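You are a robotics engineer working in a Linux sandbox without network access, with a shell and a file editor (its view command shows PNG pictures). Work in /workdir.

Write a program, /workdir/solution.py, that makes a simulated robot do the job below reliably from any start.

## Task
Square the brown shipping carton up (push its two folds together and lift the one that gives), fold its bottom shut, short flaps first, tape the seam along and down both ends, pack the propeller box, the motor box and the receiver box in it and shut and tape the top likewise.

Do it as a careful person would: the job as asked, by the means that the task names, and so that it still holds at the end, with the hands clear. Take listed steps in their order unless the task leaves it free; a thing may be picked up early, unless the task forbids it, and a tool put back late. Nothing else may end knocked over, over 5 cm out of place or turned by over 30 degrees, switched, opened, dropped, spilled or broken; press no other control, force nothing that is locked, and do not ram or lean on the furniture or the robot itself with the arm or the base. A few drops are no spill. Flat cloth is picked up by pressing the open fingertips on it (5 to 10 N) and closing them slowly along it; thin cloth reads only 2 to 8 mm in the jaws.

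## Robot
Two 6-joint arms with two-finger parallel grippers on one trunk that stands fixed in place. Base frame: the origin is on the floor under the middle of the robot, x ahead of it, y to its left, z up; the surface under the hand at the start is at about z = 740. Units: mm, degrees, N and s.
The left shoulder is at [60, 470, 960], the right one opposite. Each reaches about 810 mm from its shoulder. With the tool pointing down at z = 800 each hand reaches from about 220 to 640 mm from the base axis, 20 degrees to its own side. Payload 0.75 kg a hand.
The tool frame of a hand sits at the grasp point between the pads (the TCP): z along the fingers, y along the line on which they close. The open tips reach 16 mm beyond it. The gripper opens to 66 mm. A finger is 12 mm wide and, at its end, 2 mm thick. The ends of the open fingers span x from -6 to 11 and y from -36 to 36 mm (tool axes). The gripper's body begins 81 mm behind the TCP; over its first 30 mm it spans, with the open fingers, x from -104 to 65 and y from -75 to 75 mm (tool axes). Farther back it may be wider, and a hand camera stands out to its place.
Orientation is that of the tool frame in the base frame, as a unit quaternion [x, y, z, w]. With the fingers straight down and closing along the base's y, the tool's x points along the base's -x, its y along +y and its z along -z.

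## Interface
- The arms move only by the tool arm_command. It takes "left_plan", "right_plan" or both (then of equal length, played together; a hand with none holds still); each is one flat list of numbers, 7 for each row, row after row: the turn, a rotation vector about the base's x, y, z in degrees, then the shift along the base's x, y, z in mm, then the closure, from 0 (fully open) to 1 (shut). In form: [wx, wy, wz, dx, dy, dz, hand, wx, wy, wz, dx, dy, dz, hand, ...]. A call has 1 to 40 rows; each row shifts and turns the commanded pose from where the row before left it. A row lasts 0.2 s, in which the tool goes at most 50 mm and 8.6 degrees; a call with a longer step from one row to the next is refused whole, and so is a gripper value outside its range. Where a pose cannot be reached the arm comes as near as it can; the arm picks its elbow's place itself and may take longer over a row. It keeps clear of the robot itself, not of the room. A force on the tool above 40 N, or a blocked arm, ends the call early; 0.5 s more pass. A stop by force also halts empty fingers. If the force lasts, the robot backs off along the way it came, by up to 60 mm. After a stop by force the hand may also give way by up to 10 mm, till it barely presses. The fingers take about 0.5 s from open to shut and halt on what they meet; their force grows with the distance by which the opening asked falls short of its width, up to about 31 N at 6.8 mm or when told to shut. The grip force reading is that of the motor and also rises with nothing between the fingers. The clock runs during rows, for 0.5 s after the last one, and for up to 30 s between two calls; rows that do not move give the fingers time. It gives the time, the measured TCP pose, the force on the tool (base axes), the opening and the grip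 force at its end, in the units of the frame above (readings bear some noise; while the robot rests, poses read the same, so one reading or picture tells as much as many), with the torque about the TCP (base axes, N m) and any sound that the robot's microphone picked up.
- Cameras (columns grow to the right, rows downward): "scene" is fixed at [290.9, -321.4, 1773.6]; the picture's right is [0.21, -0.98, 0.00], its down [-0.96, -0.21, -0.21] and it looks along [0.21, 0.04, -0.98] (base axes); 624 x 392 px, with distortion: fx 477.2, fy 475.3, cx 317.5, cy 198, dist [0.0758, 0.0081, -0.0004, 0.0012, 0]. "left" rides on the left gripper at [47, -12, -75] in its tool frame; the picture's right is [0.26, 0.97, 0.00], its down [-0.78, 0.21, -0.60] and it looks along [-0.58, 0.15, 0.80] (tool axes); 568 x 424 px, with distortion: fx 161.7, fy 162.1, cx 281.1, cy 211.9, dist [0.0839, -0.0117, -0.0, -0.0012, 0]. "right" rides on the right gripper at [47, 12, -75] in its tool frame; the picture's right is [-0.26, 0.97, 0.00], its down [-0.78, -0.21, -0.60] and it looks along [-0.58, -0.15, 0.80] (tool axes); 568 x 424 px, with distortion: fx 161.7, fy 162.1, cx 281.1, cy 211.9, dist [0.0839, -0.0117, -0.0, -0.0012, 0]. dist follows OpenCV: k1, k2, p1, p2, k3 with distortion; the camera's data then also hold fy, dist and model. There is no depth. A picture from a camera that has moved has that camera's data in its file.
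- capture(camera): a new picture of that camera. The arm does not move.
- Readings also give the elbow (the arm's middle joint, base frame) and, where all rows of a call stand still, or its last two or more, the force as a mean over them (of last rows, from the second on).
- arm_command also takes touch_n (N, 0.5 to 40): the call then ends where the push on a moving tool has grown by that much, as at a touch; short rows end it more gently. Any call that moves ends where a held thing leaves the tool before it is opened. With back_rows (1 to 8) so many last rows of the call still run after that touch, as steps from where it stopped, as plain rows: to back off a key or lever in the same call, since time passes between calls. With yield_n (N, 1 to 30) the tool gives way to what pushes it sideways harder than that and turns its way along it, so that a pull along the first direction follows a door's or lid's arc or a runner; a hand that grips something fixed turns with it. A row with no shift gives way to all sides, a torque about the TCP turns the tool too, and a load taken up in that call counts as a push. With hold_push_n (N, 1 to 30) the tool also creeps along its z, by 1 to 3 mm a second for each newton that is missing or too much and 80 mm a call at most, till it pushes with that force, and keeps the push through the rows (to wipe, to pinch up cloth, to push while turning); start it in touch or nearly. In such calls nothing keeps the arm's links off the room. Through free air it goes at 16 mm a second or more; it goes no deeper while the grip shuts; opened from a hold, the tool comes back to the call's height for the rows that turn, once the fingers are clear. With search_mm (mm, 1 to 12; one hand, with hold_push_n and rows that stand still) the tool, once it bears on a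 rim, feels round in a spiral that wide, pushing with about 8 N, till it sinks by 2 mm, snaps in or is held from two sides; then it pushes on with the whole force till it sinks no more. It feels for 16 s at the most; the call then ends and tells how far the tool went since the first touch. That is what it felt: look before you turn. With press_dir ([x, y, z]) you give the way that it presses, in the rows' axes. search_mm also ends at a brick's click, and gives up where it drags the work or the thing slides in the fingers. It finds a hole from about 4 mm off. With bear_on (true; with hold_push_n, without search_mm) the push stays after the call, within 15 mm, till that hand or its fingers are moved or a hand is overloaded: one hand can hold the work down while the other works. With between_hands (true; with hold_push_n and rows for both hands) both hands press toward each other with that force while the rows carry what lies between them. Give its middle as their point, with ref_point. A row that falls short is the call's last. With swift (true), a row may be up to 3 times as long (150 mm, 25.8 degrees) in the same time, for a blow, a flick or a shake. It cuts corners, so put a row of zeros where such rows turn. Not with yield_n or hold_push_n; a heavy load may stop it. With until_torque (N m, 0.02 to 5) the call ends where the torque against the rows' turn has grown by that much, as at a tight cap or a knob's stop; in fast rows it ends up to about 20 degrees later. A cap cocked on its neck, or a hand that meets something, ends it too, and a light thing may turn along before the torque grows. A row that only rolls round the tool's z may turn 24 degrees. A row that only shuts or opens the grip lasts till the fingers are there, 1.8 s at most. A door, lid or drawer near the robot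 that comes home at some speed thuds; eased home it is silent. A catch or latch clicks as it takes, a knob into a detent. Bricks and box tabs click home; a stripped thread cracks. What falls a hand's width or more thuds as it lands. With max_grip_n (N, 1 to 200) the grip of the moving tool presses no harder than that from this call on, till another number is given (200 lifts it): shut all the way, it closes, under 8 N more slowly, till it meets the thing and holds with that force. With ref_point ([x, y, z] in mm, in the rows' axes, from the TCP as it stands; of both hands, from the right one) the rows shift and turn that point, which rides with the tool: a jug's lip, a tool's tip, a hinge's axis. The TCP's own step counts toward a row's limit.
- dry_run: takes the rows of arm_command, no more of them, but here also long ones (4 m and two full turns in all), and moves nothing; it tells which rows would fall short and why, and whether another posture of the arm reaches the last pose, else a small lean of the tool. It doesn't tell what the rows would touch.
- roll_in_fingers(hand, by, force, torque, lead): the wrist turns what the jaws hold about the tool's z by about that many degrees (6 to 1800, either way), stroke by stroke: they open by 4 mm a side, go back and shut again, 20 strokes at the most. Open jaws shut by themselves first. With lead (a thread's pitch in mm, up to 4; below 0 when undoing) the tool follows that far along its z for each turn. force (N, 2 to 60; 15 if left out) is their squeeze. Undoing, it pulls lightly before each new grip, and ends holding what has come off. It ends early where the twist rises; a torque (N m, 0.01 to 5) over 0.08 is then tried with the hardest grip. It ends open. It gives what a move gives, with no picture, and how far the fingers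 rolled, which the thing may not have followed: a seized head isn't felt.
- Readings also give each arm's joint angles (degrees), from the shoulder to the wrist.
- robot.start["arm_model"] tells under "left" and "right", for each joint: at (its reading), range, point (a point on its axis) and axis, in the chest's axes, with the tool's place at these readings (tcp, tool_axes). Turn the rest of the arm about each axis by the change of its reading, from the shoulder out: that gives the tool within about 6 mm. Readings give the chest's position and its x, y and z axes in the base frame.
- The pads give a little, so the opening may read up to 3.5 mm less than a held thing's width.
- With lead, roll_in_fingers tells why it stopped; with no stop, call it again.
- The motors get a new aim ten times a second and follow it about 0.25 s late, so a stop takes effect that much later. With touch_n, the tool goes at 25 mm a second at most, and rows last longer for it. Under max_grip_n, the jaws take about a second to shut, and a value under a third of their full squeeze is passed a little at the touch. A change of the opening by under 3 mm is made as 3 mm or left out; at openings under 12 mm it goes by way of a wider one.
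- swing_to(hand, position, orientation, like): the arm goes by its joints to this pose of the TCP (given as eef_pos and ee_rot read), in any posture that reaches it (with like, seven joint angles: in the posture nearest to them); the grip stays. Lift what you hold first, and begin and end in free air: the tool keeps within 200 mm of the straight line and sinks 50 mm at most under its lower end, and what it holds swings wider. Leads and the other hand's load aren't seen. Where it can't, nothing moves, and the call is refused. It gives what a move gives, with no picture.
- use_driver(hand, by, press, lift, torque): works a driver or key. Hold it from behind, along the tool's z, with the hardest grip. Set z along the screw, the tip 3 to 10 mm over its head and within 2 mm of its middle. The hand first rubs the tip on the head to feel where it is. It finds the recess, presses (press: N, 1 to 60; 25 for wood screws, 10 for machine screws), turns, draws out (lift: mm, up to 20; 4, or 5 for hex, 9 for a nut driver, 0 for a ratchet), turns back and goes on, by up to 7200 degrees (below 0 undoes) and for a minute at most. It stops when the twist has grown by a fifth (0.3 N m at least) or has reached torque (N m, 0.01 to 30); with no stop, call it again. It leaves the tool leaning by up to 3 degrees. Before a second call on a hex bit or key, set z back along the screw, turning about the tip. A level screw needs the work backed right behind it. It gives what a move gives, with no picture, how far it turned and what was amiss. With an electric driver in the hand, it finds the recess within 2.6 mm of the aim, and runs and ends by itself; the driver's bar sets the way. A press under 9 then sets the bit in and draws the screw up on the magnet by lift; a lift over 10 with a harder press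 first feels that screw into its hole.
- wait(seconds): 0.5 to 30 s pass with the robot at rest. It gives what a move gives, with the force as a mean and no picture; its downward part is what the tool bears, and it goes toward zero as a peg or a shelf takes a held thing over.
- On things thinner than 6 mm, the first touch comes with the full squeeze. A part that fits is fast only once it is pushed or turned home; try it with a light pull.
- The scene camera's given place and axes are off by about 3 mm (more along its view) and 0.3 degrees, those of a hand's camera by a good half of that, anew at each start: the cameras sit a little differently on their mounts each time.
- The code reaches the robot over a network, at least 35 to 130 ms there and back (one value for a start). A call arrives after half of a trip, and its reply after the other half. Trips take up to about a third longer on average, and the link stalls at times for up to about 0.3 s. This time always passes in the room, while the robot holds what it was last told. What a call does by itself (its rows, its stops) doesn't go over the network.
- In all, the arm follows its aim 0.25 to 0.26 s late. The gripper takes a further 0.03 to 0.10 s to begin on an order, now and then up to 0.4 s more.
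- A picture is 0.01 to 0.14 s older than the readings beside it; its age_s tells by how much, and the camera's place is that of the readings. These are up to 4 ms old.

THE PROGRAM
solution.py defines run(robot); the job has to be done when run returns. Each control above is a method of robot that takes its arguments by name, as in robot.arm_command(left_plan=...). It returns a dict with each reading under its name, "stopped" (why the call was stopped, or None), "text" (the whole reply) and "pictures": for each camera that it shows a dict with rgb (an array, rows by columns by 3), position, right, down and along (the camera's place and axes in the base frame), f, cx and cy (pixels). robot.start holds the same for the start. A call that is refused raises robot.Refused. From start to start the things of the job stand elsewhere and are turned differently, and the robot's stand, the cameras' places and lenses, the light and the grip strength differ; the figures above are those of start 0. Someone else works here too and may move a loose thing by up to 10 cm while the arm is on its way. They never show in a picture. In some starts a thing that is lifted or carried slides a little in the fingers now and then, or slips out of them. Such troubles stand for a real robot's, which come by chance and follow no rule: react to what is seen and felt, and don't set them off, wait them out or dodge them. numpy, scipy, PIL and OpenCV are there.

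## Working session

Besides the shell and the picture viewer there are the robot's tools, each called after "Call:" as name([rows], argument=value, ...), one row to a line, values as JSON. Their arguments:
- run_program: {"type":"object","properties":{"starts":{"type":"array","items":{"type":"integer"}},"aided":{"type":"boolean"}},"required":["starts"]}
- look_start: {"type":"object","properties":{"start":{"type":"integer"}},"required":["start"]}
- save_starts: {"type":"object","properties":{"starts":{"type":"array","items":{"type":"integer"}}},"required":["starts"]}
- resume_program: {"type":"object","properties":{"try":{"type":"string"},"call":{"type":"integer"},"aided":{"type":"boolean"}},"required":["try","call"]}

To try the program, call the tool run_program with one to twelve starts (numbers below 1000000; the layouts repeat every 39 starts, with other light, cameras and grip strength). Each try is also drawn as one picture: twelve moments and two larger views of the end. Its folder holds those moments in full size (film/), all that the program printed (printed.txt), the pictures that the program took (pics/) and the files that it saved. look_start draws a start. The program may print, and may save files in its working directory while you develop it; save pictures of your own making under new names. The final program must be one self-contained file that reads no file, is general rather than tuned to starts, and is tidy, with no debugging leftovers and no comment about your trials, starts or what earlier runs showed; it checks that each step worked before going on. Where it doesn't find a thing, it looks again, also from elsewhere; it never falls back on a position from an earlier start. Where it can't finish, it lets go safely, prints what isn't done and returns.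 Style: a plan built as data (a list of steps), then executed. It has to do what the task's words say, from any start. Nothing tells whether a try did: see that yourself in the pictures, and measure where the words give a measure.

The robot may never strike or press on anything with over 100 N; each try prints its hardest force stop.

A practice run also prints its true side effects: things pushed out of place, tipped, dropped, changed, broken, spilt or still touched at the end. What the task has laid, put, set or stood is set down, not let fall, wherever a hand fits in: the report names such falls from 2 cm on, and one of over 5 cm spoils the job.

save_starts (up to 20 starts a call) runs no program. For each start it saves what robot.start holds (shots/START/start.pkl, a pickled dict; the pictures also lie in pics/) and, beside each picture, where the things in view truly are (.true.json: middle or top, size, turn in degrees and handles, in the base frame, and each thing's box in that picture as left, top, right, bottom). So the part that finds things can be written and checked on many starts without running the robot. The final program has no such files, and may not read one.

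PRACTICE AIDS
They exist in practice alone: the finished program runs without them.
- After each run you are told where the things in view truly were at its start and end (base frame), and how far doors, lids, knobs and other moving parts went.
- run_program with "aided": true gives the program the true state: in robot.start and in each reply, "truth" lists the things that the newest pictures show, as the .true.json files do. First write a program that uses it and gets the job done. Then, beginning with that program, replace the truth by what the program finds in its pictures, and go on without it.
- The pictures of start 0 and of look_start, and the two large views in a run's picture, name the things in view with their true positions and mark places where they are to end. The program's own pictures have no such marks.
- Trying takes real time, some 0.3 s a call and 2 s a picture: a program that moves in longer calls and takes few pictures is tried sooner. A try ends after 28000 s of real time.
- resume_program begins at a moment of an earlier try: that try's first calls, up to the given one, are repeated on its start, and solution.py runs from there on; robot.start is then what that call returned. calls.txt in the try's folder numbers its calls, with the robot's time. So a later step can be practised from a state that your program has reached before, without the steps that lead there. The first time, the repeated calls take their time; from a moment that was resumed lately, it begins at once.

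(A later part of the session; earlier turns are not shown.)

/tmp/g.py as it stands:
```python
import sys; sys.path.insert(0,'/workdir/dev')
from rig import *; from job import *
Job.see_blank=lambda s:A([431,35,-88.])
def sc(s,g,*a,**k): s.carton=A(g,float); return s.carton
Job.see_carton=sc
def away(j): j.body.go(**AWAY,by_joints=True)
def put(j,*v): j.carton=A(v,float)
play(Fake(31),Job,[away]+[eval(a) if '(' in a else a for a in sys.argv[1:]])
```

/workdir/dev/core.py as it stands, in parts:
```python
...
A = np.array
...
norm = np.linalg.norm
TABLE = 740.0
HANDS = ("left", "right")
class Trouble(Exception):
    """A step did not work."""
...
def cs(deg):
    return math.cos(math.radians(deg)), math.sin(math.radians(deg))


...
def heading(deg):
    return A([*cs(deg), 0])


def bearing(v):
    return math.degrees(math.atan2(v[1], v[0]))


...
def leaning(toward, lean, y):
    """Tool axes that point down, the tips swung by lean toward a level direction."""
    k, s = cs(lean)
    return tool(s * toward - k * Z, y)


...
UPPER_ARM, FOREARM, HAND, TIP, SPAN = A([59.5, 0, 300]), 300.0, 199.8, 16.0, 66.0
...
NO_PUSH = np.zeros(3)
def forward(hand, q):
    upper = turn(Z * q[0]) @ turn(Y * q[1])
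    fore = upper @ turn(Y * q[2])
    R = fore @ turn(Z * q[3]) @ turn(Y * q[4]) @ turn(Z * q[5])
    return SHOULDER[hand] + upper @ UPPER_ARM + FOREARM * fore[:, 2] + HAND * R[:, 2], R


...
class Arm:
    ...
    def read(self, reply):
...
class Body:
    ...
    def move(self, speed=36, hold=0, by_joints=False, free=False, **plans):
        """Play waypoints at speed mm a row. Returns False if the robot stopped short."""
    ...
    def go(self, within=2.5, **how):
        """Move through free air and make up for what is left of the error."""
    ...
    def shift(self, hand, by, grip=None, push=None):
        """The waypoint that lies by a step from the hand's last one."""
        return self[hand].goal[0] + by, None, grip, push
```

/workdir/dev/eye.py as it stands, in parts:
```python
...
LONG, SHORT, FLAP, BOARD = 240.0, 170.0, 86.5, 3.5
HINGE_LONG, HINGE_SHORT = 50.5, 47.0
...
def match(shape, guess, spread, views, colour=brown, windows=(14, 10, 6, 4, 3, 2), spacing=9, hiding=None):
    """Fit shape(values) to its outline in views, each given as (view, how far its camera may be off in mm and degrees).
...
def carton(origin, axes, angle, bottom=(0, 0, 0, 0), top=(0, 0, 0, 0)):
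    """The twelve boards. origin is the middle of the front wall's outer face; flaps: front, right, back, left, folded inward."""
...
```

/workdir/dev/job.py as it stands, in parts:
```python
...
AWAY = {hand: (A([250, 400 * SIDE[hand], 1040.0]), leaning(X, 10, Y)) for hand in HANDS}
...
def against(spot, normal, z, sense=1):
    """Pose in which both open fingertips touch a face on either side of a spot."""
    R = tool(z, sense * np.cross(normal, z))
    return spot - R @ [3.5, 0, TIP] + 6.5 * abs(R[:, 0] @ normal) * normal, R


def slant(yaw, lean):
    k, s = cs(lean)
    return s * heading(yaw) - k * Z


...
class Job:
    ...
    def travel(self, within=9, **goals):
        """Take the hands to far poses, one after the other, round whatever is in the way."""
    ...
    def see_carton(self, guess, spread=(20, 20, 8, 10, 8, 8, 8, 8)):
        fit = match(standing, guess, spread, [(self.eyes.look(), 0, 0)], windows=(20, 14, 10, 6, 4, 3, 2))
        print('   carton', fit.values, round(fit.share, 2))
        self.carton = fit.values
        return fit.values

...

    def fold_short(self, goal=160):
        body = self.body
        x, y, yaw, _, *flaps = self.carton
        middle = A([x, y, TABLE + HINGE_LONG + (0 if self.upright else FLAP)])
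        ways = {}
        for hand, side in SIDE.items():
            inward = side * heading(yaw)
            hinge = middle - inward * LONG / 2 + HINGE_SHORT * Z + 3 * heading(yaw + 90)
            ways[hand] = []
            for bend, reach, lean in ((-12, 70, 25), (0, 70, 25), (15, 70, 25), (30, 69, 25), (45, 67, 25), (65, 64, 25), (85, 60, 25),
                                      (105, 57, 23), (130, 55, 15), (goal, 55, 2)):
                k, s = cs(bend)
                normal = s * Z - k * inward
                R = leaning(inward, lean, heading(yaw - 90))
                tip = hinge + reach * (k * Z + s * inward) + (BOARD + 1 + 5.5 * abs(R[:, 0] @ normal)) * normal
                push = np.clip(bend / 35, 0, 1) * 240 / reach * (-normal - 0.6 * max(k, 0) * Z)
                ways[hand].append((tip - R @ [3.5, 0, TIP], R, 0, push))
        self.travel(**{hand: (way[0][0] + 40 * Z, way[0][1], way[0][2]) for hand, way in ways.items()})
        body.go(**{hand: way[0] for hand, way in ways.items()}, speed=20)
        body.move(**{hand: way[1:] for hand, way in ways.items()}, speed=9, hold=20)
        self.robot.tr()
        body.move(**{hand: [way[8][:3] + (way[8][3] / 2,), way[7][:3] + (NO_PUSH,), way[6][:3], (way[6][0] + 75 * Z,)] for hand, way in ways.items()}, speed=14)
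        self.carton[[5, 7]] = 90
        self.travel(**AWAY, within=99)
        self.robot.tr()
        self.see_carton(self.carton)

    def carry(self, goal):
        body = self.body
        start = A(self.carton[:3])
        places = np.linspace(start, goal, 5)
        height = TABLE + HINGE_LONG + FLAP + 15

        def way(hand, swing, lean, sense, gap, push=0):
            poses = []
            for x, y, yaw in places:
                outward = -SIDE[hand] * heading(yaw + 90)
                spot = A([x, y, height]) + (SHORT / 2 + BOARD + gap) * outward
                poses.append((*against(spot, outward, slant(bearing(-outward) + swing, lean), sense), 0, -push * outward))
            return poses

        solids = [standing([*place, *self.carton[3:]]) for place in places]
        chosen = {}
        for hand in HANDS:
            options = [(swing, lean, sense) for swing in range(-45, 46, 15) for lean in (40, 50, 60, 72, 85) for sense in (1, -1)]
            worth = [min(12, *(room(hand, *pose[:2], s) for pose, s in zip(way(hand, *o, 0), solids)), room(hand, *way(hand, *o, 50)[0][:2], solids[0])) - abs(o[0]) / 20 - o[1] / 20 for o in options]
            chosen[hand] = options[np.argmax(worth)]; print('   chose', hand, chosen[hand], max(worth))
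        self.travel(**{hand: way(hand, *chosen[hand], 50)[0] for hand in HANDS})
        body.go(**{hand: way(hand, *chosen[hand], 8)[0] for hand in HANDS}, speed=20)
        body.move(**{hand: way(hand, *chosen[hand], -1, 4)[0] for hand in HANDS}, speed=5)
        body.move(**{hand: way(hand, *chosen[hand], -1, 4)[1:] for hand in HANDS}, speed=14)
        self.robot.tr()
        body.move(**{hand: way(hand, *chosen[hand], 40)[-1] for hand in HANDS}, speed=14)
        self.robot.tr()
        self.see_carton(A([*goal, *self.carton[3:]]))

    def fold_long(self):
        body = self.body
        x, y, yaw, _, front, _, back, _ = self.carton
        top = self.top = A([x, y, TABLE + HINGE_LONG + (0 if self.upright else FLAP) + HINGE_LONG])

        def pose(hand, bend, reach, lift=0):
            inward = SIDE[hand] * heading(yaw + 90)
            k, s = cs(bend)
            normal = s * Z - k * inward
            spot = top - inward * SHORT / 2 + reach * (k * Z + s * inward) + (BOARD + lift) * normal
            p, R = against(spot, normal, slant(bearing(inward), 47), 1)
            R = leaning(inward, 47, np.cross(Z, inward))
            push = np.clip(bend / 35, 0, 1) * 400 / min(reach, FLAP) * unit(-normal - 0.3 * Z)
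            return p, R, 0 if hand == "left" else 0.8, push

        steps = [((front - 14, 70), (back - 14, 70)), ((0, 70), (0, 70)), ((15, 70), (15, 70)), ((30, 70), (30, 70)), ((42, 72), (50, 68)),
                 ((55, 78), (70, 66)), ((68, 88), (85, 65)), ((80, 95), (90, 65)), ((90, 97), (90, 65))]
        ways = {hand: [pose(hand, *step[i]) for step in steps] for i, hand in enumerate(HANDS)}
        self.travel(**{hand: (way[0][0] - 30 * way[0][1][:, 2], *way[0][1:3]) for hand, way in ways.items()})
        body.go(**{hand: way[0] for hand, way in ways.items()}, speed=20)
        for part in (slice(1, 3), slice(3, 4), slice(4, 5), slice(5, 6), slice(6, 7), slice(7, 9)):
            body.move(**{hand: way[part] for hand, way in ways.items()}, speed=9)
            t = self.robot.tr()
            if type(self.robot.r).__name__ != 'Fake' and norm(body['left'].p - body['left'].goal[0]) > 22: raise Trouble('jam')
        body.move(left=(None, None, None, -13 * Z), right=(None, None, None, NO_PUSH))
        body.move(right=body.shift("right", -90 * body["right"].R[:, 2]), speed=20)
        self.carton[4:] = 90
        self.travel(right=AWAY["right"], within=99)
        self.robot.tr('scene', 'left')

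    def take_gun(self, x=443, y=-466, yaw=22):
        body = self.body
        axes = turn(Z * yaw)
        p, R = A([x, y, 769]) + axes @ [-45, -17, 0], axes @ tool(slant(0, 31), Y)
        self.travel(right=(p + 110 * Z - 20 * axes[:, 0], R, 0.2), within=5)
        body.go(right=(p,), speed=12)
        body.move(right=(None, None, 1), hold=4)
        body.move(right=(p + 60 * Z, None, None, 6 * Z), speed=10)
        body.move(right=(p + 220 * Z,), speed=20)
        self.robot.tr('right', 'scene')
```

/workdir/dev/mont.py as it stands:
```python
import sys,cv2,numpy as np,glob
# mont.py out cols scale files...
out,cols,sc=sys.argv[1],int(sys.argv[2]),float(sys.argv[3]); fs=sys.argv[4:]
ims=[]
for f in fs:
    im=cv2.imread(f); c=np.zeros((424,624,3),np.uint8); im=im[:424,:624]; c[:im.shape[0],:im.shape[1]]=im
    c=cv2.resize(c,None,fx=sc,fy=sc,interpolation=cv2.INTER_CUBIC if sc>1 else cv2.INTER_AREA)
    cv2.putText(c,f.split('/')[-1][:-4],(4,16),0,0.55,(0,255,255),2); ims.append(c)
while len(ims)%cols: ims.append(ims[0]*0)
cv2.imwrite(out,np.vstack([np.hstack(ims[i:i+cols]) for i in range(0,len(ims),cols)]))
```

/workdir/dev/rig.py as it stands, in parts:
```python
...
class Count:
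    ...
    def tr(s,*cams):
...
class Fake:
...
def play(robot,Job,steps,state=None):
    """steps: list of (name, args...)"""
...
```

Call:
resume_program(try="044_start31", call=119, aided=true)

```text
start 31: the program ran to its end; ended at 247 s after 51 calls; force stops 0; side effects: spares gun is still touched; picture: runs/048_start31/film.png
truly, at the start (base frame, mm): brown shipping carton middle [416.0, -46.0, 742.0], turned -87.0 degrees; propeller box middle [431.0, 207.0, 757.0], turned -108.0 degrees; brown shipping carton inside top [371.0, -48.0, 828.0], turned -87.0 degrees; motor box middle [327.0, 258.0, 760.0], turned 94.0 degrees; receiver box middle [642.0, 177.0, 755.0], turned 137.0 degrees; brown shipping carton left bottom flap middle [324.0, -15.0, 749.0], turned to 0.0 degrees (shut 90.0, open 0.0); brown shipping carton front bottom flap middle [322.0, -50.0, 742.0], turned to 0.0 degrees (shut 90.0, open 0.0); brown shipping carton left wall middle [414.0, -11.0, 749.0], turned to 2.0 degrees (shut 90.0, open 0.0); brown shipping carton back bottom flap middle [330.0, -220.0, 752.0], turned to 0.0 degrees (shut 90.0, open 0.0); brown shipping carton left top flap middle [504.0, -6.0, 749.0], turned to 0.0 degrees (shut 90.0, open 0.0); brown shipping carton back wall middle [424.0, -215.0, 752.0], turned to 178.0 degrees (shut 90.0, open 0.0); brown shipping carton front top flap middle [510.0, -41.0, 742.0], turned to 0.0 degrees (shut 90.0, open 0.0); brown shipping carton back top flap middle [518.0, -211.0, 752.0], turned to 0.0 degrees (shut 90.0, open 0.0)
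truly, at the end (base frame, mm): brown shipping carton middle [458.0, -86.0, 876.0], turned -165.0 degrees; propeller box middle [430.0, 235.0, 757.0], turned -109.0 degrees; brown shipping carton inside top [481.0, -170.0, 921.0], turned -165.0 degrees; motor box middle [327.0, 258.0, 760.0], turned 94.0 degrees; receiver box middle [642.0, 177.0, 755.0], turned 137.0 degrees; red tape gun middle [443.0, -463.0, 984.0], turned 22.0 degrees; brown shipping carton right bottom flap middle [402.0, -193.0, 919.0], turned to 95.1 degrees (shut 90.0, open 0.0); brown shipping carton front bottom flap middle [461.0, -96.0, 969.0], turned to 12.9 degrees (shut 90.0, open 0.0); brown shipping carton right wall middle [360.0, -203.0, 876.0], turned to 87.7 degrees (shut 90.0, open 0.0); brown shipping carton front top flap middle [459.0, -87.0, 783.0], turned to 0.9 degrees (shut 90.0, open 0.0); brown shipping carton right top flap middle [361.0, -202.0, 787.0], turned to 1.2 degrees (shut 90.0, open 0.0); brown shipping carton back bottom flap middle [491.0, -230.0, 962.0], turned to 37.1 degrees (shut 90.0, open 0.0); brown shipping carton left bottom flap middle [553.0, -149.0, 921.0], turned to 93.6 degrees (shut 90.0, open 0.0); brown shipping carton back wall middle [497.0, -256.0, 876.0], turned to 92.3 degrees (shut 90.0, open 0.0); brown shipping carton back top flap middle [497.0, -254.0, 783.0], turned to 1.5 degrees (shut 90.0, open 0.0); leaflet middle [783.0, -198.0, 873.0], turned -93.0 degrees
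truly, parts that move: brown shipping carton left bottom flap turns from 90 (shut) to 0 (open) degrees: 0 at the start, -1.3 to 158.7 on the way, 93.6 at the end; brown shipping carton front bottom flap turns from 90 (shut) to 0 (open) degrees: 0 at the start, -1.4 to 27.7 on the way, 12.9 at the end; brown shipping carton left wall turns from 90 (shut) to 0 (open) degrees: 2 at the start, 2 to 90 on the way, 87.7 at the end; brown shipping carton back bottom flap turns from 90 (shut) to 0 (open) degrees: 0 at the start, -23.5 to 70.5 on the way, 37.1 at the end; brown shipping carton left top flap turns from 90 (shut) to 0 (open) degrees: 0 at the start, -1 to 0 on the way, -0.6 at the end; brown shipping carton back wall turns from 90 (shut) to 0 (open) degrees: 178 at the start, 90 to 178 on the way, 92.3 at the end; brown shipping carton front top flap turns from 90 (shut) to 0 (open) degrees: 0 at the start, -1.1 to 0.9 on the way, 0.9 at the end; brown shipping carton back top flap turns from 90 (shut) to 0 (open) degrees: 0 at the start, 0 to 4.1 on the way, 1.5 at the end
```

```bash
cd /workdir; dev/L grep -v route
```

```text
/workdir/runs/048_start31
== fold_short
[120 157s]  L p[449 145 1038] e[-2 -2 -5] r[0 1 0] F[-12 7 -5] w66
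[121 160s]  R p[252 -82 1044] e[-3 -1 -2] r[0 0 0] F[-3 -8 -3] w66
[122 161s]  L p[452 146 997] e[0 -1 -7] r[1 1 0] F[17 -10 2] w66 R p[254 -81 1006] e[-1 1 0] r[0 0 0] F[0 1 5] w66
[123 162s]  L p[452 146 1003] e[0 -1 -1] r[0 0 0] F[13 -8 1] w66
[125 172s]  L p[419 106 894] e[5 3 2] r[0 -1 0] F[-1 -4 6] w66 R p[291 -38 889] e[-1 -1 -2] r[-1 1 0] F[-3 -6 1] w66
    truth [287.0, 87.0, 876.0] -128.0 90 BBF=-23 LBF=159 RBF=160 BW=92 LW=88 RW=88
[127 176s]  L p[398 85 1026] e[1 1 3] r[0 0 0] F[-10 7 -5] w66 R p[309 -19 1020] e[0 0 -6] r[0 1 0] F[1 1 -6] w66
[128 179s]  L p[250 401 1045] e[0 1 5] r[-1 -1 0] F[4 -2 4] w66
[129 182s]  R p[249 -400 1043] e[-1 0 3] r[0 0 0] F[5 2 3] w66
    truth [287.0, 87.0, 876.0] -128.0 90 BBF=-23 LBF=103 RBF=103 BW=92 LW=88 RW=88
   carton [ 352.9   32.7 -127.9   87.1   -0.8   90.   -24.2   93.8] 0.79
   saved 131
== carry (380, -100, -165)
   chose left (30, 60, 1) 7.5
   chose right (-30, 72, 1) 6.321582443701951
[132 191s]  L p[223 124 897] e[-2 -1 -1] r[-1 0 0] F[0 0 2] w66
[133 195s]  R p[473 -69 890] e[-1 -1 -5] r[-1 0 0] F[-12 -5 4] w66
[134 197s]  L p[258 98 898] e[-1 -1 0] r[0 0 0] F[-2 6 2] w66 R p[442 -43 884] e[1 -1 -11] r[-1 1 0] F[14 7 -7] w66
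[135 198s]  R p[440 -43 893] e[-1 -1 -2] r[0 1 0] F[10 5 -6] w66
[136 199s]  R p[441 -43 895] e[0 0 -1] r[0 0 0] F[0 0 -6] w66
[137 200s]  L p[264 92 898] e[-2 -2 0] r[0 0 0] F[-6 12 1] w66 R p[436 -38 895] e[2 -1 0] r[0 0 -1] F[18 3 -5] w66
[138 203s]  L p[348 2 899] e[0 1 1] r[-1 0 0] F[-5 11 3] w66 R p[404 -205 899] e[1 0 3] r[0 0 0] F[8 -2 -8] w66
    truth [427.0, 3.0, 876.0] -165.0 90 BBF=-24 LBF=103 RBF=103 BW=92 LW=88 RW=88
[140 204s]  L p[336 41 896] e[0 1 -2] r[0 0 0] F[4 -8 -4] w66 R p[414 -245 899] e[1 -1 4] r[0 0 0] F[-4 1 -1] w66
    truth [428.0, 3.0, 876.0] -165.0 90 BBF=-24 LBF=102 RBF=102 BW=92 LW=88 RW=88
   carton [ 379.9  -99.5 -164.6   87.3   -2.4   90.   -22.6   93.8] 0.17
   saved 142
== fold_long
[143 212s]  L p[339 46 1020] e[-1 1 -1] r[1 0 -1] F[0 -2 -5] w66
[144 218s]  R p[424 -263 1012] e[-1 1 6] r[0 -1 0] F[-9 -1 -2] w13
[145 219s]  L p[346 24 1002] e[0 0 2] r[0 0 0] F[-4 6 1] w66 R p[419 -242 990] e[0 1 4] r[0 -1 0] F[2 0 4] w13
[146 220s]  R p[419 -243 987] e[-1 0 1] r[0 0 0] F[-4 0 2] w13
[147 222s]  L p[358 -12 1002] e[1 3 -3] r[1 0 0] F[-7 11 -1] w66 R p[405 -185 1005] e[2 -2 0] r[0 0 0] F[-7 -6 1] w13
    truth [428.0, 1.0, 877.0] -165.0 90 BBF=14 fBF=8 LBF=101 RBF=101 BW=92 LW=88 RW=88
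[149 223s]  L p[364 -29 992] e[3 5 -7] r[1 0 0] F[-7 15 0] w66 R p[402 -171 995] e[4 -6 -4] r[0 0 -1] F[1 -5 4] w13
    truth [433.0, -12.0, 876.0] -165.0 90 BBF=39 fBF=14 LBF=100 RBF=101 BTF=2 BW=92 LW=88 RW=88
[151 224s]  L p[371 -42 985] e[5 6 -7] r[1 0 0] F[-7 15 1] w66 R p[398 -151 983] e[6 -8 -5] r[-1 0 -1] F[3 -5 5] w13
    truth [434.0, -14.0, 876.0] -165.0 90 BBF=60 fBF=28 LBF=94 RBF=95 BTF=2 BW=92 LW=88 RW=88
[153 226s]  L p[374 -63 983] e[3 5 -7] r[1 0 0] F[-5 9 0] w66 R p[390 -137 964] e[1 -5 -5] r[-1 0 0] F[2 0 4] w13
    truth [439.0, -54.0, 876.0] -162.0 90 BBF=60 fBF=12 LBF=94 RBF=95 BW=92 LW=88 RW=88
[155 227s]  L p[376 -81 968] e[0 4 -12] r[1 0 0] F[-7 13 0] w66 R p[388 -132 948] e[0 -3 -6] r[-1 0 0] F[2 -1 5] w13
    truth [447.0, -68.0, 876.0] -163.0 90 BBF=70 fBF=14 LBF=94 RBF=95 BTF=3 BW=92 LW=88 RW=88
[157 229s]  L p[385 -94 937] e[4 8 -13] r[1 0 0] F[-8 14 4] w66 R p[391 -136 942] e[4 -9 -7] r[-1 0 -1] F[2 -2 7] w13
    truth [459.0, -89.0, 876.0] -165.0 90 BBF=70 fBF=13 LBF=94 RBF=96 BTF=4 BW=92 LW=88 RW=88
[159 230s]  L p[381 -92 922] e[1 10 -28] r[3 1 0] F[0 -2 1] w66 R p[392 -131 949] e[4 -4 0] r[0 0 -1] F[1 -1 -3] w13
[160 231s]  R p[404 -190 1009] e[0 1 -1] r[0 0 0] F[1 1 -6] w13
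[161 236s]  R p[248 -400 1041] e[-2 0 1] r[1 0 0] F[6 2 3] w13
    truth [458.0, -86.0, 876.0] -165.0 90 BBF=37 fBF=13 LBF=94 RBF=95 BW=92 LW=88 RW=88
   saved 163
== take_gun
[164 239s]  R p[390 -504 879] e[1 3 0] r[0 1 0] F[2 -2 3] w53
[165 241s]  R p[407 -500 768] e[-1 -1 -1] r[0 0 0] F[-5 1 5] w53
[166 243s]  R p[408 -499 768] e[0 -1 -1] r[0 0 0] F[1 -3 -2] w22
[167 245s]  R p[410 -498 829] e[2 0 0] r[0 0 0] F[0 0 -10] w22
[168 247s]  R p[406 -498 990] e[-2 0 1] r[0 0 0] F[2 0 -10] w22
    truth [458.0, -86.0, 876.0] -165.0 90 BBF=37 fBF=13 LBF=94 RBF=95 BW=92 RW=88
    roller [ 592. -456.  965.] [-109.6  400.2   38. ] psi 101 cant 57 tcp [-48. -18.  -1.] slip [-4.  1.  5.]
   saved 170
```

```bash
cd /workdir; ls runs/048*/film; python3 dev/mont.py v/a.png 3 0.7 $(ls runs/048*/film/*.png | sed -n '6,11p')
```

```text
00_149s.png
01_170s.png
02_182s.png
03_182s.png
04_195s.png
05_204s.png
06_218s.png
07_223s.png
08_226s.png
09_227s.png
10_236s.png
11_247s.png
```

View /workdir/v/a.png

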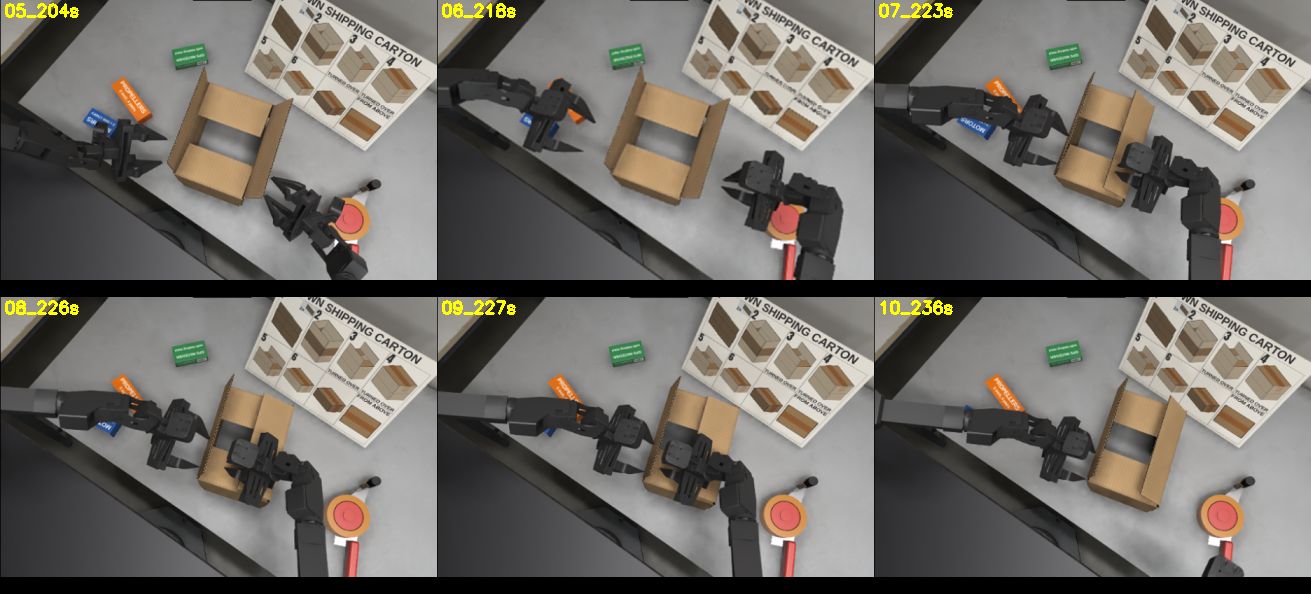

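```bash
cd /workdir; python3 dev/mont.py v/a.png 3 0.8 runs/048*/film/03* runs/048*/film/04* $(ls runs/048*/pics/*scene.png | sed -n '4p'); ls runs/048*/pics | grep png | head -5
```

```text
160_scene.png
165_scene.png
166_scene.png
175_scene.png
177_scene.png
```

View /workdir/v/a.png

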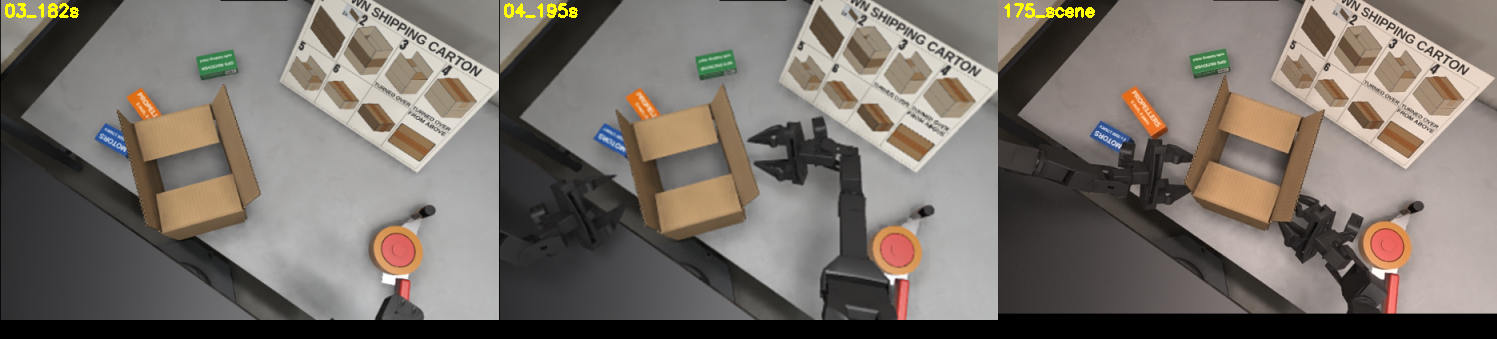

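```bash
cd /workdir; python3 - <<'E'
s=open('dev/job.py').read()
a=s.index("    def fold_long(self"); b=s.index("    def take_gun(self")
s=s[:a]+'''    def fold_long(self):
        body = self.body
        x, y, yaw, _, front, _, back, _ = self.carton
        rim_middle = A([x, y, TABLE + 2 * HINGE_LONG + (0 if self.upright else FLAP)])
        self.top, across = rim_middle + BOARD * Z, heading(yaw + 90)

        def on_flap(inward, bend, reach):
            k, s = cs(bend)
            normal = s * Z - k * inward
            return rim_middle - inward * SHORT / 2 + reach * (k * Z + s * inward) + BOARD * normal, normal

        def left(bend, reach, force):
            spot, normal = on_flap(across, bend, reach)
            R = leaning(across, 47, heading(yaw + 180))
            return spot + 6.5 * abs(R[:, 0] @ normal) * normal - R @ [3.5, 0, TIP], R, 0, -force * normal

        def right(bend, reach, force):
            spot, normal = on_flap(-across, bend, reach)
            R = leaning(-across, 42 - bend / 4, -across)
            return spot - R @ [3.5, 35, TIP], R, 0, -force * normal

        brace = left(0, -14, 0)
        start = right(back - 14, 66, 0)
        self.travel(left=(brace[0] - 40 * across, *brace[1:3]), right=(start[0] + 25 * across, *start[1:3]))
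        body.go(left=(brace[0] - 6 * across,), right=start, speed=20)
        body.move(left=brace, right=right(back - 3, 66, 0), speed=5)
        steps = ((back + 15, 66, 2.5), (back + 30, 66, 4.5), (35, 64, 5.5), (55, 62, 6), (75, 59, 6.5), (90, 57, 7))
        for part in (steps[:3], steps[3:]):
            body.move(left=[left(0, -14, force * cs(bend)[0]) for bend, _, force in part], right=[right(*step) for step in part], speed=9)
            self.robot.tr()
        hook = right(90, 57, 10)
        body.move(left=[(brace[0] - 22 * across,), left(front - 14, 70, 0)], right=hook, speed=14)
        steps = ((front, 70, 0), (15, 70, 2.5), (30, 70, 5), (45, 72, 5.5), (58, 80, 5), (70, 89, 4.5), (81, 95, 4.5), (90, 97, 5))
        for part in (steps[:3], steps[3:5], steps[5:]):
            body.move(left=[left(*step) for step in part],
                      right=[(*hook[:3], hook[3] - force * cs(bend)[0] * across) for bend, _, force in part], speed=9)
            self.robot.tr()
            if type(self.robot.r).__name__ != 'Fake' and norm(body['left'].p - body['left'].goal[0]) > 22: raise Trouble('jam')
        body.move(left=(None, None, None, -13 * Z), right=(None, None, None, NO_PUSH))
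        body.move(right=body.shift("right", 80 * Z + 40 * across), speed=20)
        self.carton[4:] = 90
        self.travel(right=AWAY["right"], within=99)
        self.robot.tr('scene', 'left')

'''+s[b:]
s=s.replace("way(hand, *chosen[hand], -1, 4)","way(hand, *chosen[hand], -1, 8)").replace("def fold_short(self, goal=160)","def fold_short(self, goal=153)")
s=s.replace('''        self.see_carton(A([*goal, *self.carton[3:]]))
''','''        self.see_carton(A([*goal, *self.carton[3:]]))
        if match.share < 0.5: raise Trouble('lost')
''').replace("        print('   carton', fit.values, round(fit.share, 2))\n","        print('   carton', fit.values, round(fit.share, 2)); match.share = fit.share\n")
open('dev/job.py','w').write(s)
E
sed -i 's/^def away/match.share=1\ndef away/' /tmp/g.py
cat > solution.py <<'E'
import sys; sys.path.insert(0,'/workdir/dev')
from rig import *; from job import *
def run(robot):
    play(robot,Job,[('carry',(380,-100,-165)),'fold_long','take_gun'],'048_start31/131.pkl')
E
python3 /tmp/g.py "(put,380,-100,-165,90,-1,90,-25,90)" fold_long | grep -v "^\[" | cut -c1-150
```

```text
== away
        hh 188 plat 204 tab 299 thing 999 l[-24 -36 126   4  81 -25] q6>81 r[ 24 -36 126  -4  81  25] q6>81
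== put 380 -100 -165 90 -1 90 -25 90
== fold_long
   route left 1
        hh 364 plat 103 tab 184 thing 999 l[-50  15 110 -60  21  76] q6>21
   route right 3
        hh 287 plat 103 tab 184 thing 999 r[  5  18 100  52  80 -28] q6>76
        hh 230 plat 105 tab 184 thing 999 l[-52  20 102 -52  21  66] q6>21 r[  9  18 101  53  77 -27] q6>77
        hh 216 plat 108 tab 184 thing 999 l[-52  21 101 -51  21  65] q6>22 r[ 11  16 100  51  76 -23] q6>76
        hh 137 plat 107 tab 184 thing 999 l[-53  21 100 -51  21  65] q6>21 r[27 14 94 36 69 -2] q6>69
        hh 116 plat 107 tab 182 thing 999 l[-52  21 101 -51  21  65] q6>21 r[34 19 92 20 65 11] q6>64
        hh 128 plat 106 tab 178 thing 999 l[-51  11  98 -35  31  48] q6>21 r[34 19 93 20 65 11] q6>64
        hh 57 plat 158 tab 178 thing 999 l[-55  22  84 -29  33  39] q6>32 r[36 19 93 21 65 11] q6>64
        hh 34 plat 145 tab 178 thing 999 l[-56  29  76 -26  34  36] q6>33 r[35 19 93 20 65 11] q6>64
        hh 23 plat 124 tab 178 thing 999 l[-57  37  69 -26  32  35] q6>32 r[34 19 93 20 65 11] q6>65
        hh 25 plat 117 tab 174 thing 999 l[-57  38  70 -25  32  35] q6>32 r[34 18 92 20 65 11] q6>64
        hh 27 plat 117 tab 174 thing 999 r[29 13 85 19 79 11] q6>68
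   route right 1
        hh 81 plat 117 tab 174 thing 999 r[ 24 -36 126  -4  81  25] q6>79
```

Call:
resume_program(try="048_start31", call=131, aided=true)

```text
start 31: the program ran to its end; ended at 205 s after 11 calls; force stops 0; side effects: none; picture: runs/049_start31/film.png
truly, at the start (base frame, mm): brown shipping carton middle [416.0, -46.0, 742.0], turned -87.0 degrees; propeller box middle [431.0, 207.0, 757.0], turned -108.0 degrees; brown shipping carton inside top [371.0, -48.0, 828.0], turned -87.0 degrees; motor box middle [327.0, 258.0, 760.0], turned 94.0 degrees; receiver box middle [642.0, 177.0, 755.0], turned 137.0 degrees; brown shipping carton left bottom flap middle [324.0, -15.0, 749.0], turned to 0.0 degrees (shut 90.0, open 0.0); brown shipping carton front bottom flap middle [322.0, -50.0, 742.0], turned to 0.0 degrees (shut 90.0, open 0.0); brown shipping carton left wall middle [414.0, -11.0, 749.0], turned to 2.0 degrees (shut 90.0, open 0.0); brown shipping carton back bottom flap middle [330.0, -220.0, 752.0], turned to 0.0 degrees (shut 90.0, open 0.0); brown shipping carton left top flap middle [504.0, -6.0, 749.0], turned to 0.0 degrees (shut 90.0, open 0.0); brown shipping carton back wall middle [424.0, -215.0, 752.0], turned to 178.0 degrees (shut 90.0, open 0.0); brown shipping carton front top flap middle [510.0, -41.0, 742.0], turned to 0.0 degrees (shut 90.0, open 0.0); brown shipping carton back top flap middle [518.0, -211.0, 752.0], turned to 0.0 degrees (shut 90.0, open 0.0)
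truly, at the end (base frame, mm): brown shipping carton middle [407.0, -1.0, 876.0], turned -166.0 degrees; propeller box middle [430.0, 235.0, 757.0], turned -109.0 degrees; brown shipping carton inside top [428.0, -85.0, 921.0], turned -166.0 degrees; motor box middle [327.0, 258.0, 760.0], turned 94.0 degrees; receiver box middle [642.0, 177.0, 755.0], turned 137.0 degrees; brown shipping carton back wall middle [442.0, -171.0, 876.0], turned to 92.3 degrees (shut 90.0, open 0.0); brown shipping carton back bottom flap middle [447.0, -188.0, 967.0], turned to -23.5 degrees (shut 90.0, open 0.0); brown shipping carton front bottom flap middle [407.0, 0.0, 970.0], turned to -1.4 degrees (shut 90.0, open 0.0); brown shipping carton front top flap middle [407.0, -1.0, 783.0], turned to 0.2 degrees (shut 90.0, open 0.0); brown shipping carton back top flap middle [442.0, -170.0, 783.0], turned to 0.8 degrees (shut 90.0, open 0.0); brown shipping carton right bottom flap middle [348.0, -107.0, 914.0], turned to 101.7 degrees (shut 90.0, open 0.0); brown shipping carton right wall middle [306.0, -115.0, 876.0], turned to 87.7 degrees (shut 90.0, open 0.0); brown shipping carton right top flap middle [307.0, -115.0, 787.0], turned to 1.2 degrees (shut 90.0, open 0.0); brown shipping carton left bottom flap middle [501.0, -65.0, 915.0], turned to 101.0 degrees (shut 90.0, open 0.0); brown shipping carton left wall middle [543.0, -57.0, 876.0], turned to 87.7 degrees (shut 90.0, open 0.0); red tape gun middle [443.0, -466.0, 769.0], turned 22.0 degrees
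truly, parts that move: brown shipping carton left bottom flap turns from 90 (shut) to 0 (open) degrees: 0 at the start, -1.3 to 158.7 on the way, 101 at the end; brown shipping carton front bottom flap turns from 90 (shut) to 0 (open) degrees: 0 at the start, -1.4 to 0 on the way, -1.4 at the end; brown shipping carton left wall turns from 90 (shut) to 0 (open) degrees: 2 at the start, 2 to 90 on the way, 87.7 at the end; brown shipping carton back bottom flap turns from 90 (shut) to 0 (open) degrees: 0 at the start, -23.5 to 0 on the way, -23.5 at the end; brown shipping carton left top flap turns from 90 (shut) to 0 (open) degrees: 0 at the start, -1 to 0 on the way, -0.5 at the end; brown shipping carton back wall turns from 90 (shut) to 0 (open) degrees: 178 at the start, 90 to 178 on the way, 92.3 at the end; brown shipping carton front top flap turns from 90 (shut) to 0 (open) degrees: 0 at the start, 0 to 0.5 on the way, 0.2 at the end; brown shipping carton back top flap turns from 90 (shut) to 0 (open) degrees: 0 at the start, 0 to 0.9 on the way, 0.8 at the end
```

```bash
cd /workdir; dev/L grep -v route
```

```text
/workdir/runs/049_start31
== carry (380, -100, -165)
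   chose left (30, 60, 1) 7.5
   chose right (-30, 72, 1) 6.321582443701951
[132 191s]  L p[224 125 897] e[-2 0 -1] r[-1 0 0] F[0 -1 3] w66
[133 195s]  R p[473 -68 890] e[0 0 -5] r[-1 0 0] F[-12 -5 3] w66
[134 196s]  L p[258 98 898] e[-1 -2 0] r[-1 0 0] F[-2 6 2] w66 R p[441 -44 884] e[0 -2 -11] r[-1 1 0] F[14 6 -6] w66
[135 198s]  R p[442 -42 894] e[1 0 -1] r[0 0 0] F[2 1 -7] w66
[136 199s]  L p[259 98 899] e[0 -1 0] r[0 0 0] F[0 4 3] w66
[137 200s]  L p[263 92 898] e[-3 -2 0] r[0 0 0] F[-9 14 2] w66 R p[435 -38 895] e[1 -1 -1] r[0 0 -1] F[20 1 -6] w66
[138 204s]  L p[349 0 899] e[1 -1 1] r[0 0 0] F[-6 14 2] w66 R p[404 -206 898] e[2 -2 3] r[0 0 -1] F[10 -6 -6] w66
    truth [408.0, -4.0, 876.0] -165.0 90 BBF=-24 LBF=103 RBF=103 BW=92 LW=88 RW=88
[140 205s]  L p[337 42 895] e[0 1 -3] r[0 0 0] F[4 -8 -4] w66 R p[414 -244 900] e[1 -1 5] r[0 -1 0] F[-5 1 0] w66
    truth [407.0, -1.0, 876.0] -166.0 90 BBF=-24 LBF=101 RBF=102 BW=92 LW=88 RW=88
   carton [ 379.   -96.2 -165.7   87.8   -2.    90.   -23.1   93.8] 0.23
Traceback (most recent call last):
  File "/workdir/dev/rig.py", line 81, in play
    try: getattr(job,st[0])(*st[1:]) if isinstance(st[0],str) else st[0](job,*st[1:])
         ~~~~~~~~~~~~~~~~~~^^^^^^^^^
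  File "/workdir/dev/job.py", line 322, in carry
    if match.share < 0.5: raise Trouble('lost')
                          ^^^^^^^^^^^^^^^^^^^^^
core.Trouble: lost
```

```bash
cd /workdir; python3 - <<'E'
s=open('dev/job.py').read()
s=s.replace('''        body.move(**{hand: way(hand, *chosen[hand], -1, 8)[1:] for hand in HANDS}, speed=14)
        self.robot.tr()
''','''        self.robot.tr('left', 'right')
        for i in range(1, 5):
            body.move(**{hand: way(hand, *chosen[hand], -1, 8)[i] for hand in HANDS}, speed=14)
            self.robot.tr(); x, y, yaw = places[i]; print('      want', A([x, y, 0]) - 87 * heading(yaw + 90), yaw)
''')
open('dev/job.py','w').write(s)
E
```

```text
(no output)
```

Call:
resume_program(try="048_start31", call=131, aided=true)

```text
start 31: the program ran to its end; ended at 207 s after 19 calls; force stops 0; side effects: none; picture: runs/050_start31/film.png
truly, at the start (base frame, mm): brown shipping carton middle [416.0, -46.0, 742.0], turned -87.0 degrees; propeller box middle [431.0, 207.0, 757.0], turned -108.0 degrees; brown shipping carton inside top [371.0, -48.0, 828.0], turned -87.0 degrees; motor box middle [327.0, 258.0, 760.0], turned 94.0 degrees; receiver box middle [642.0, 177.0, 755.0], turned 137.0 degrees; brown shipping carton left bottom flap middle [324.0, -15.0, 749.0], turned to 0.0 degrees (shut 90.0, open 0.0); brown shipping carton front bottom flap middle [322.0, -50.0, 742.0], turned to 0.0 degrees (shut 90.0, open 0.0); brown shipping carton left wall middle [414.0, -11.0, 749.0], turned to 2.0 degrees (shut 90.0, open 0.0); brown shipping carton back bottom flap middle [330.0, -220.0, 752.0], turned to 0.0 degrees (shut 90.0, open 0.0); brown shipping carton left top flap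 middle [504.0, -6.0, 749.0], turned to 0.0 degrees (shut 90.0, open 0.0); brown shipping carton back wall middle [424.0, -215.0, 752.0], turned to 178.0 degrees (shut 90.0, open 0.0); brown shipping carton front top flap middle [510.0, -41.0, 742.0], turned to 0.0 degrees (shut 90.0, open 0.0); brown shipping carton back top flap middle [518.0, -211.0, 752.0], turned to 0.0 degrees (shut 90.0, open 0.0)
truly, at the end (base frame, mm): brown shipping carton middle [412.0, 1.0, 876.0], turned -166.0 degrees; propeller box middle [430.0, 235.0, 757.0], turned -109.0 degrees; brown shipping carton inside top [433.0, -83.0, 921.0], turned -166.0 degrees; motor box middle [327.0, 258.0, 760.0], turned 94.0 degrees; receiver box middle [642.0, 177.0, 755.0], turned 137.0 degrees; brown shipping carton back wall middle [447.0, -169.0, 876.0], turned to 92.3 degrees (shut 90.0, open 0.0); brown shipping carton back bottom flap middle [451.0, -186.0, 967.0], turned to -23.5 degrees (shut 90.0, open 0.0); brown shipping carton front bottom flap middle [412.0, 2.0, 970.0], turned to -1.4 degrees (shut 90.0, open 0.0); brown shipping carton front top flap middle [412.0, 1.0, 783.0], turned to 0.2 degrees (shut 90.0, open 0.0); brown shipping carton back top flap middle [447.0, -169.0, 783.0], turned to 0.8 degrees (shut 90.0, open 0.0); brown shipping carton right bottom flap middle [352.0, -105.0, 914.0], turned to 102.5 degrees (shut 90.0, open 0.0); brown shipping carton right wall middle [311.0, -113.0, 876.0], turned to 87.7 degrees (shut 90.0, open 0.0); brown shipping carton right top flap middle [312.0, -113.0, 787.0], turned to 1.2 degrees (shut 90.0, open 0.0); brown shipping carton left bottom flap middle [506.0, -64.0, 914.0], turned to 102.4 degrees (shut 90.0, open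 0.0); brown shipping carton left wall middle [548.0, -55.0, 876.0], turned to 87.7 degrees (shut 90.0, open 0.0); red tape gun middle [443.0, -466.0, 769.0], turned 22.0 degrees
truly, parts that move: brown shipping carton left bottom flap turns from 90 (shut) to 0 (open) degrees: 0 at the start, 0 to 103.1 on the way, 102.4 at the end; brown shipping carton front bottom flap turns from 90 (shut) to 0 (open) degrees: 0 at the start, -1.4 to 0 on the way, -1.4 at the end; brown shipping carton left wall turns from 90 (shut) to 0 (open) degrees: 2 at the start, 2 to 87.7 on the way, 87.7 at the end; brown shipping carton back bottom flap turns from 90 (shut) to 0 (open) degrees: 0 at the start, -23.5 to 0 on the way, -23.5 at the end; brown shipping carton left top flap turns from 90 (shut) to 0 (open) degrees: 0 at the start, -1 to 0 on the way, -0.5 at the end; brown shipping carton back wall turns from 90 (shut) to 0 (open) degrees: 178 at the start, 92.3 to 178 on the way, 92.3 at the end; brown shipping carton front top flap turns from 90 (shut) to 0 (open) degrees: 0 at the start, 0 to 0.2 on the way, 0.2 at the end; brown shipping carton back top flap turns from 90 (shut) to 0 (open) degrees: 0 at the start, 0 to 0.9 on the way, 0.8 at the end
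```

```bash
cd /workdir; dev/L grep -v route | tail -n +9; dev/V 3 0.8 0 1 3
```

```text
[136 199s]  R p[440 -43 895] e[0 0 0] r[0 0 0] F[0 0 -6] w66
[137 200s]  L p[264 92 899] e[-2 -2 1] r[0 0 0] F[-10 14 3] w66 R p[436 -37 896] e[2 -1 0] r[0 0 -1] F[20 0 -5] w66
    truth [287.0, 88.0, 876.0] -128.0 90 BBF=-24 LBF=103 RBF=103 BW=92 LW=88 RW=88
[140 201s]  L p[283 73 897] e[-1 -1 -1] r[0 0 0] F[-7 -2 -5] w66 R p[430 -83 897] e[2 -1 2] r[0 0 0] F[16 -2 -5] w66
    truth [319.0, 80.0, 876.0] -137.0 90 BBF=-24 LBF=103 RBF=103 BW=92 LW=88 RW=88
      want [300.6  63.4   0. ] -137.1979675824316
[142 203s]  L p[303 51 899] e[0 -1 1] r[0 0 0] F[-8 14 3] w66 R p[423 -126 900] e[2 -1 4] r[0 0 0] F[14 -3 -7] w66
    truth [351.0, 60.0, 876.0] -146.0 90 BBF=-24 LBF=103 RBF=103 BW=92 LW=88 RW=88
      want [318.4  38.9   0. ] -146.46531172162108
[144 204s]  L p[327 28 900] e[2 0 2] r[-1 0 0] F[-8 16 2] w66 R p[416 -167 899] e[3 -1 3] r[0 0 0] F[12 -6 -7] w66
    truth [382.0, 31.0, 876.0] -155.0 90 BBF=-24 LBF=103 RBF=103 BW=92 LW=88 RW=88
      want [337.5  12.5   0. ] -155.73265586081055
[146 206s]  L p[350 0 901] e[2 -2 3] r[0 0 0] F[-6 14 4] w66 R p[406 -206 901] e[4 -2 5] r[0 0 -1] F[10 -8 -7] w66
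    truth [413.0, -3.0, 876.0] -165.0 90 BBF=-24 LBF=103 RBF=103 BW=92 LW=88 RW=88
      want [357.5 -16.    0. ] -165.0
[148 207s]  L p[337 41 897] e[1 0 -1] r[0 0 0] F[5 -8 -4] w66 R p[415 -243 903] e[2 1 7] r[0 -1 0] F[-6 0 3] w66
    truth [412.0, 1.0, 876.0] -166.0 90 BBF=-24 LBF=102 RBF=102 BW=92 LW=88 RW=88
   carton [ 378.9  -95.7 -166.    87.6   -2.1   90.   -22.9   93.8] 0.18
Traceback (most recent call last):
  File "/workdir/dev/rig.py", line 81, in play
    try: getattr(job,st[0])(*st[1:]) if isinstance(st[0],str) else st[0](job,*st[1:])
         ~~~~~~~~~~~~~~~~~~^^^^^^^^^
  File "/workdir/dev/job.py", line 324, in carry
    if match.share < 0.5: raise Trouble('lost')
                          ^^^^^^^^^^^^^^^^^^^^^
core.Trouble: lost
```

View /workdir/v/a.png

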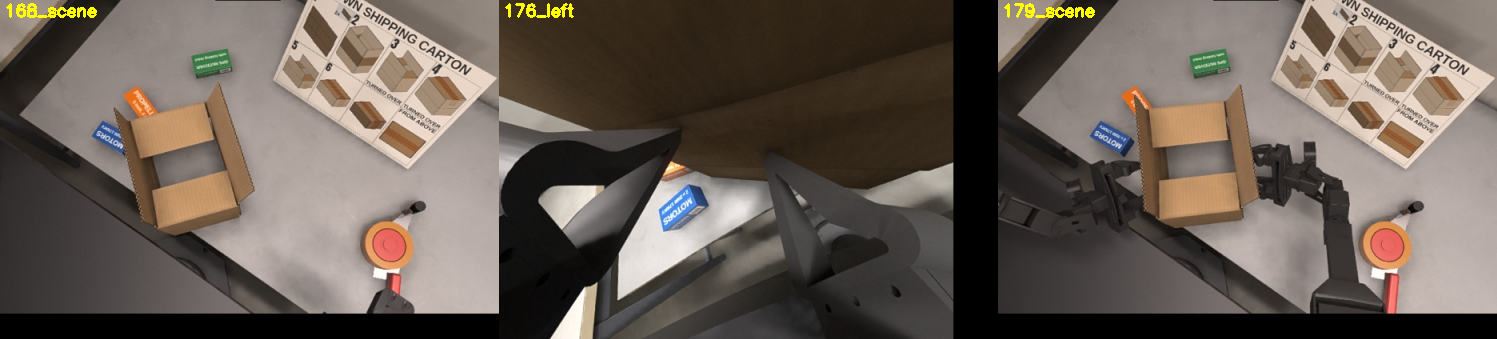

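```bash
cd /workdir; dev/V 3 0.9 2 5 7; grep -n "friction\|slip\|grip" runs/050*/printed.txt | head
```

```text
(no output)
```

View /workdir/v/a.png

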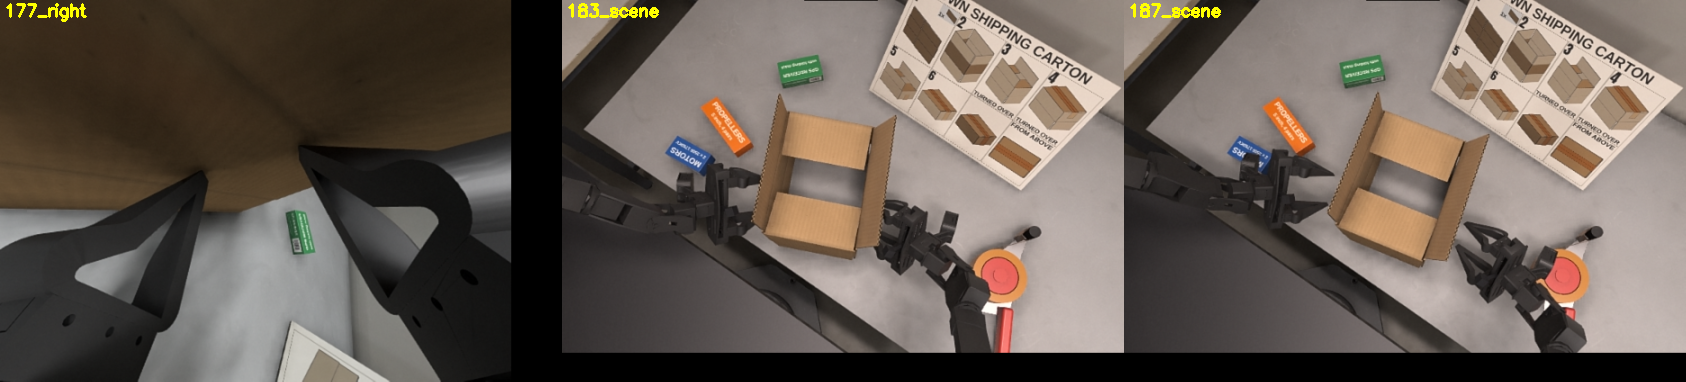

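```bash
cd /workdir; cat > solution.py <<'E'
import sys; sys.path.insert(0,'/workdir/dev')
from rig import *; from job import *
def true_carton(j):
    c=j.robot.tr().get('c')
    if type(j.robot.r).__name__!='Fake': j.carton[:3]=[*(A(c['centre'])+87*heading(c['yaw']+90))[:2],c['yaw']]
def fric(j,opts,grip=0,by=25):
    body=j.body; true_carton(j); x,y,yaw=j.carton[:3]; u=heading(yaw)
    def pose(h,gap,push,d=0):
        out=-SIDE[h]*heading(yaw+90); swing,lean,sense=opts[h]
        return (*against(A([x,y,880])+(88.5+gap)*out+d,out,slant(bearing(-out)+swing,lean),sense),grip,-push*out)
    j.travel(**{h:pose(h,45,0) for h in HANDS})
    body.go(**{h:pose(h,8,0) for h in HANDS},speed=20)
    body.move(**{h:pose(h,-1,8) for h in HANDS},speed=5); j.robot.tr()
    for d in (by*u,by*u+25*Z,by*u):
        body.move(**{h:pose(h,-1,8,d) for h in HANDS},speed=10); j.robot.tr()
    body.move(**{h:pose(h,45,0,d) for h in HANDS},speed=14)
def resync(j):
    for h in HANDS:
        a=j.body[h]; a.read(j.robot.start); a.aim=a.q; a.goal=a.p,a.R; a.command=forward(h,a.q-a.offset-a.sag); a.side[:]=0
steps=[(fric,{'left':(20,88,1),'right':(0,88,1)}),(fric,{'left':(0,47,1),'right':(0,65,1)})]
def run(robot):
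    play(robot,Job,[resync]+steps,'048_start31/131.pkl')
E
cat > /tmp/f.py <<'E'
import sys; sys.path.insert(0,'/workdir'); sys.path.insert(0,'/workdir/dev')
from rig import *; from job import *
import solution
Job.see_blank=lambda s:A([431,35,-88.])
def sc(s,g,*a,**k): s.carton=A(g,float); return s.carton
Job.see_carton=sc
match.share=1
def away(j): j.body.go(**AWAY,by_joints=True)
def put(j,*v): j.carton=A(v,float)
play(Fake(31),Job,[away]+[eval(a) if '(' in a else a for a in sys.argv[1:]]+solution.steps)
E
python3 /tmp/f.py "(put,433,-83,-166,90,-1,90,-25,90)" | grep -v "^\[" | cut -c1-150
```

```text
== away
        hh 188 plat 204 tab 299 thing 999 l[-24 -36 126   4  81 -25] q6>81 r[ 24 -36 126  -4  81  25] q6>81
== put 433 -83 -166 90 -1 90 -25 90
== fric {'left': (20, 88, 1), 'right': (0, 88, 1)}
   route left 1
        hh 371 plat 72 tab 62 thing 999 l[ -47   36  124 -171   68   81] q6>68
   route right 3
        hh 271 plat 72 tab 37 thing 999 r[ 6 49 91 83 94 40] q6>80
        hh 198 plat 77 tab 37 thing 999 l[ -50   38  116 -173   63   82] q6>63 r[11 48 92 86 91 40] q6>90
        hh 150 plat 78 tab 37 thing 999 l[ -52   39  114 -173   62   82] q6>61 r[15 48 92 87 90 40] q6>90
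 plans.items()}, speed, by_joints)
  File "/workdir/dev/core.py", line 222, in rows
    way = np.linspace(q0, arm.solve(p, R, None), steps + 1)[1:] if by_joints else arm.line(q0, p, R, steps)
                                                                                  ~~~~~~~~^^^^^^^^^^^^^^^^^
  File "/workdir/dev/core.py", line 165, in line
    way.append(self.solve(p0 + t * (p - p0), turn(t * rotvec(R @ R0.T)) @ R0, way[-1]))
               ~~~~~~~~~~^^^^^^^^^^^^^^^^^^^^^^^^^^^^^^^^^^^^^^^^^^^^^^^^^^^^^^^^^^^^^
  File "/workdir/dev/core.py", line 157, in solve
    raise Trouble(f"the {self.hand} hand cannot reach {p.round()}")
core.Trouble: the left hand cannot reach [397.  17. 880.]
```

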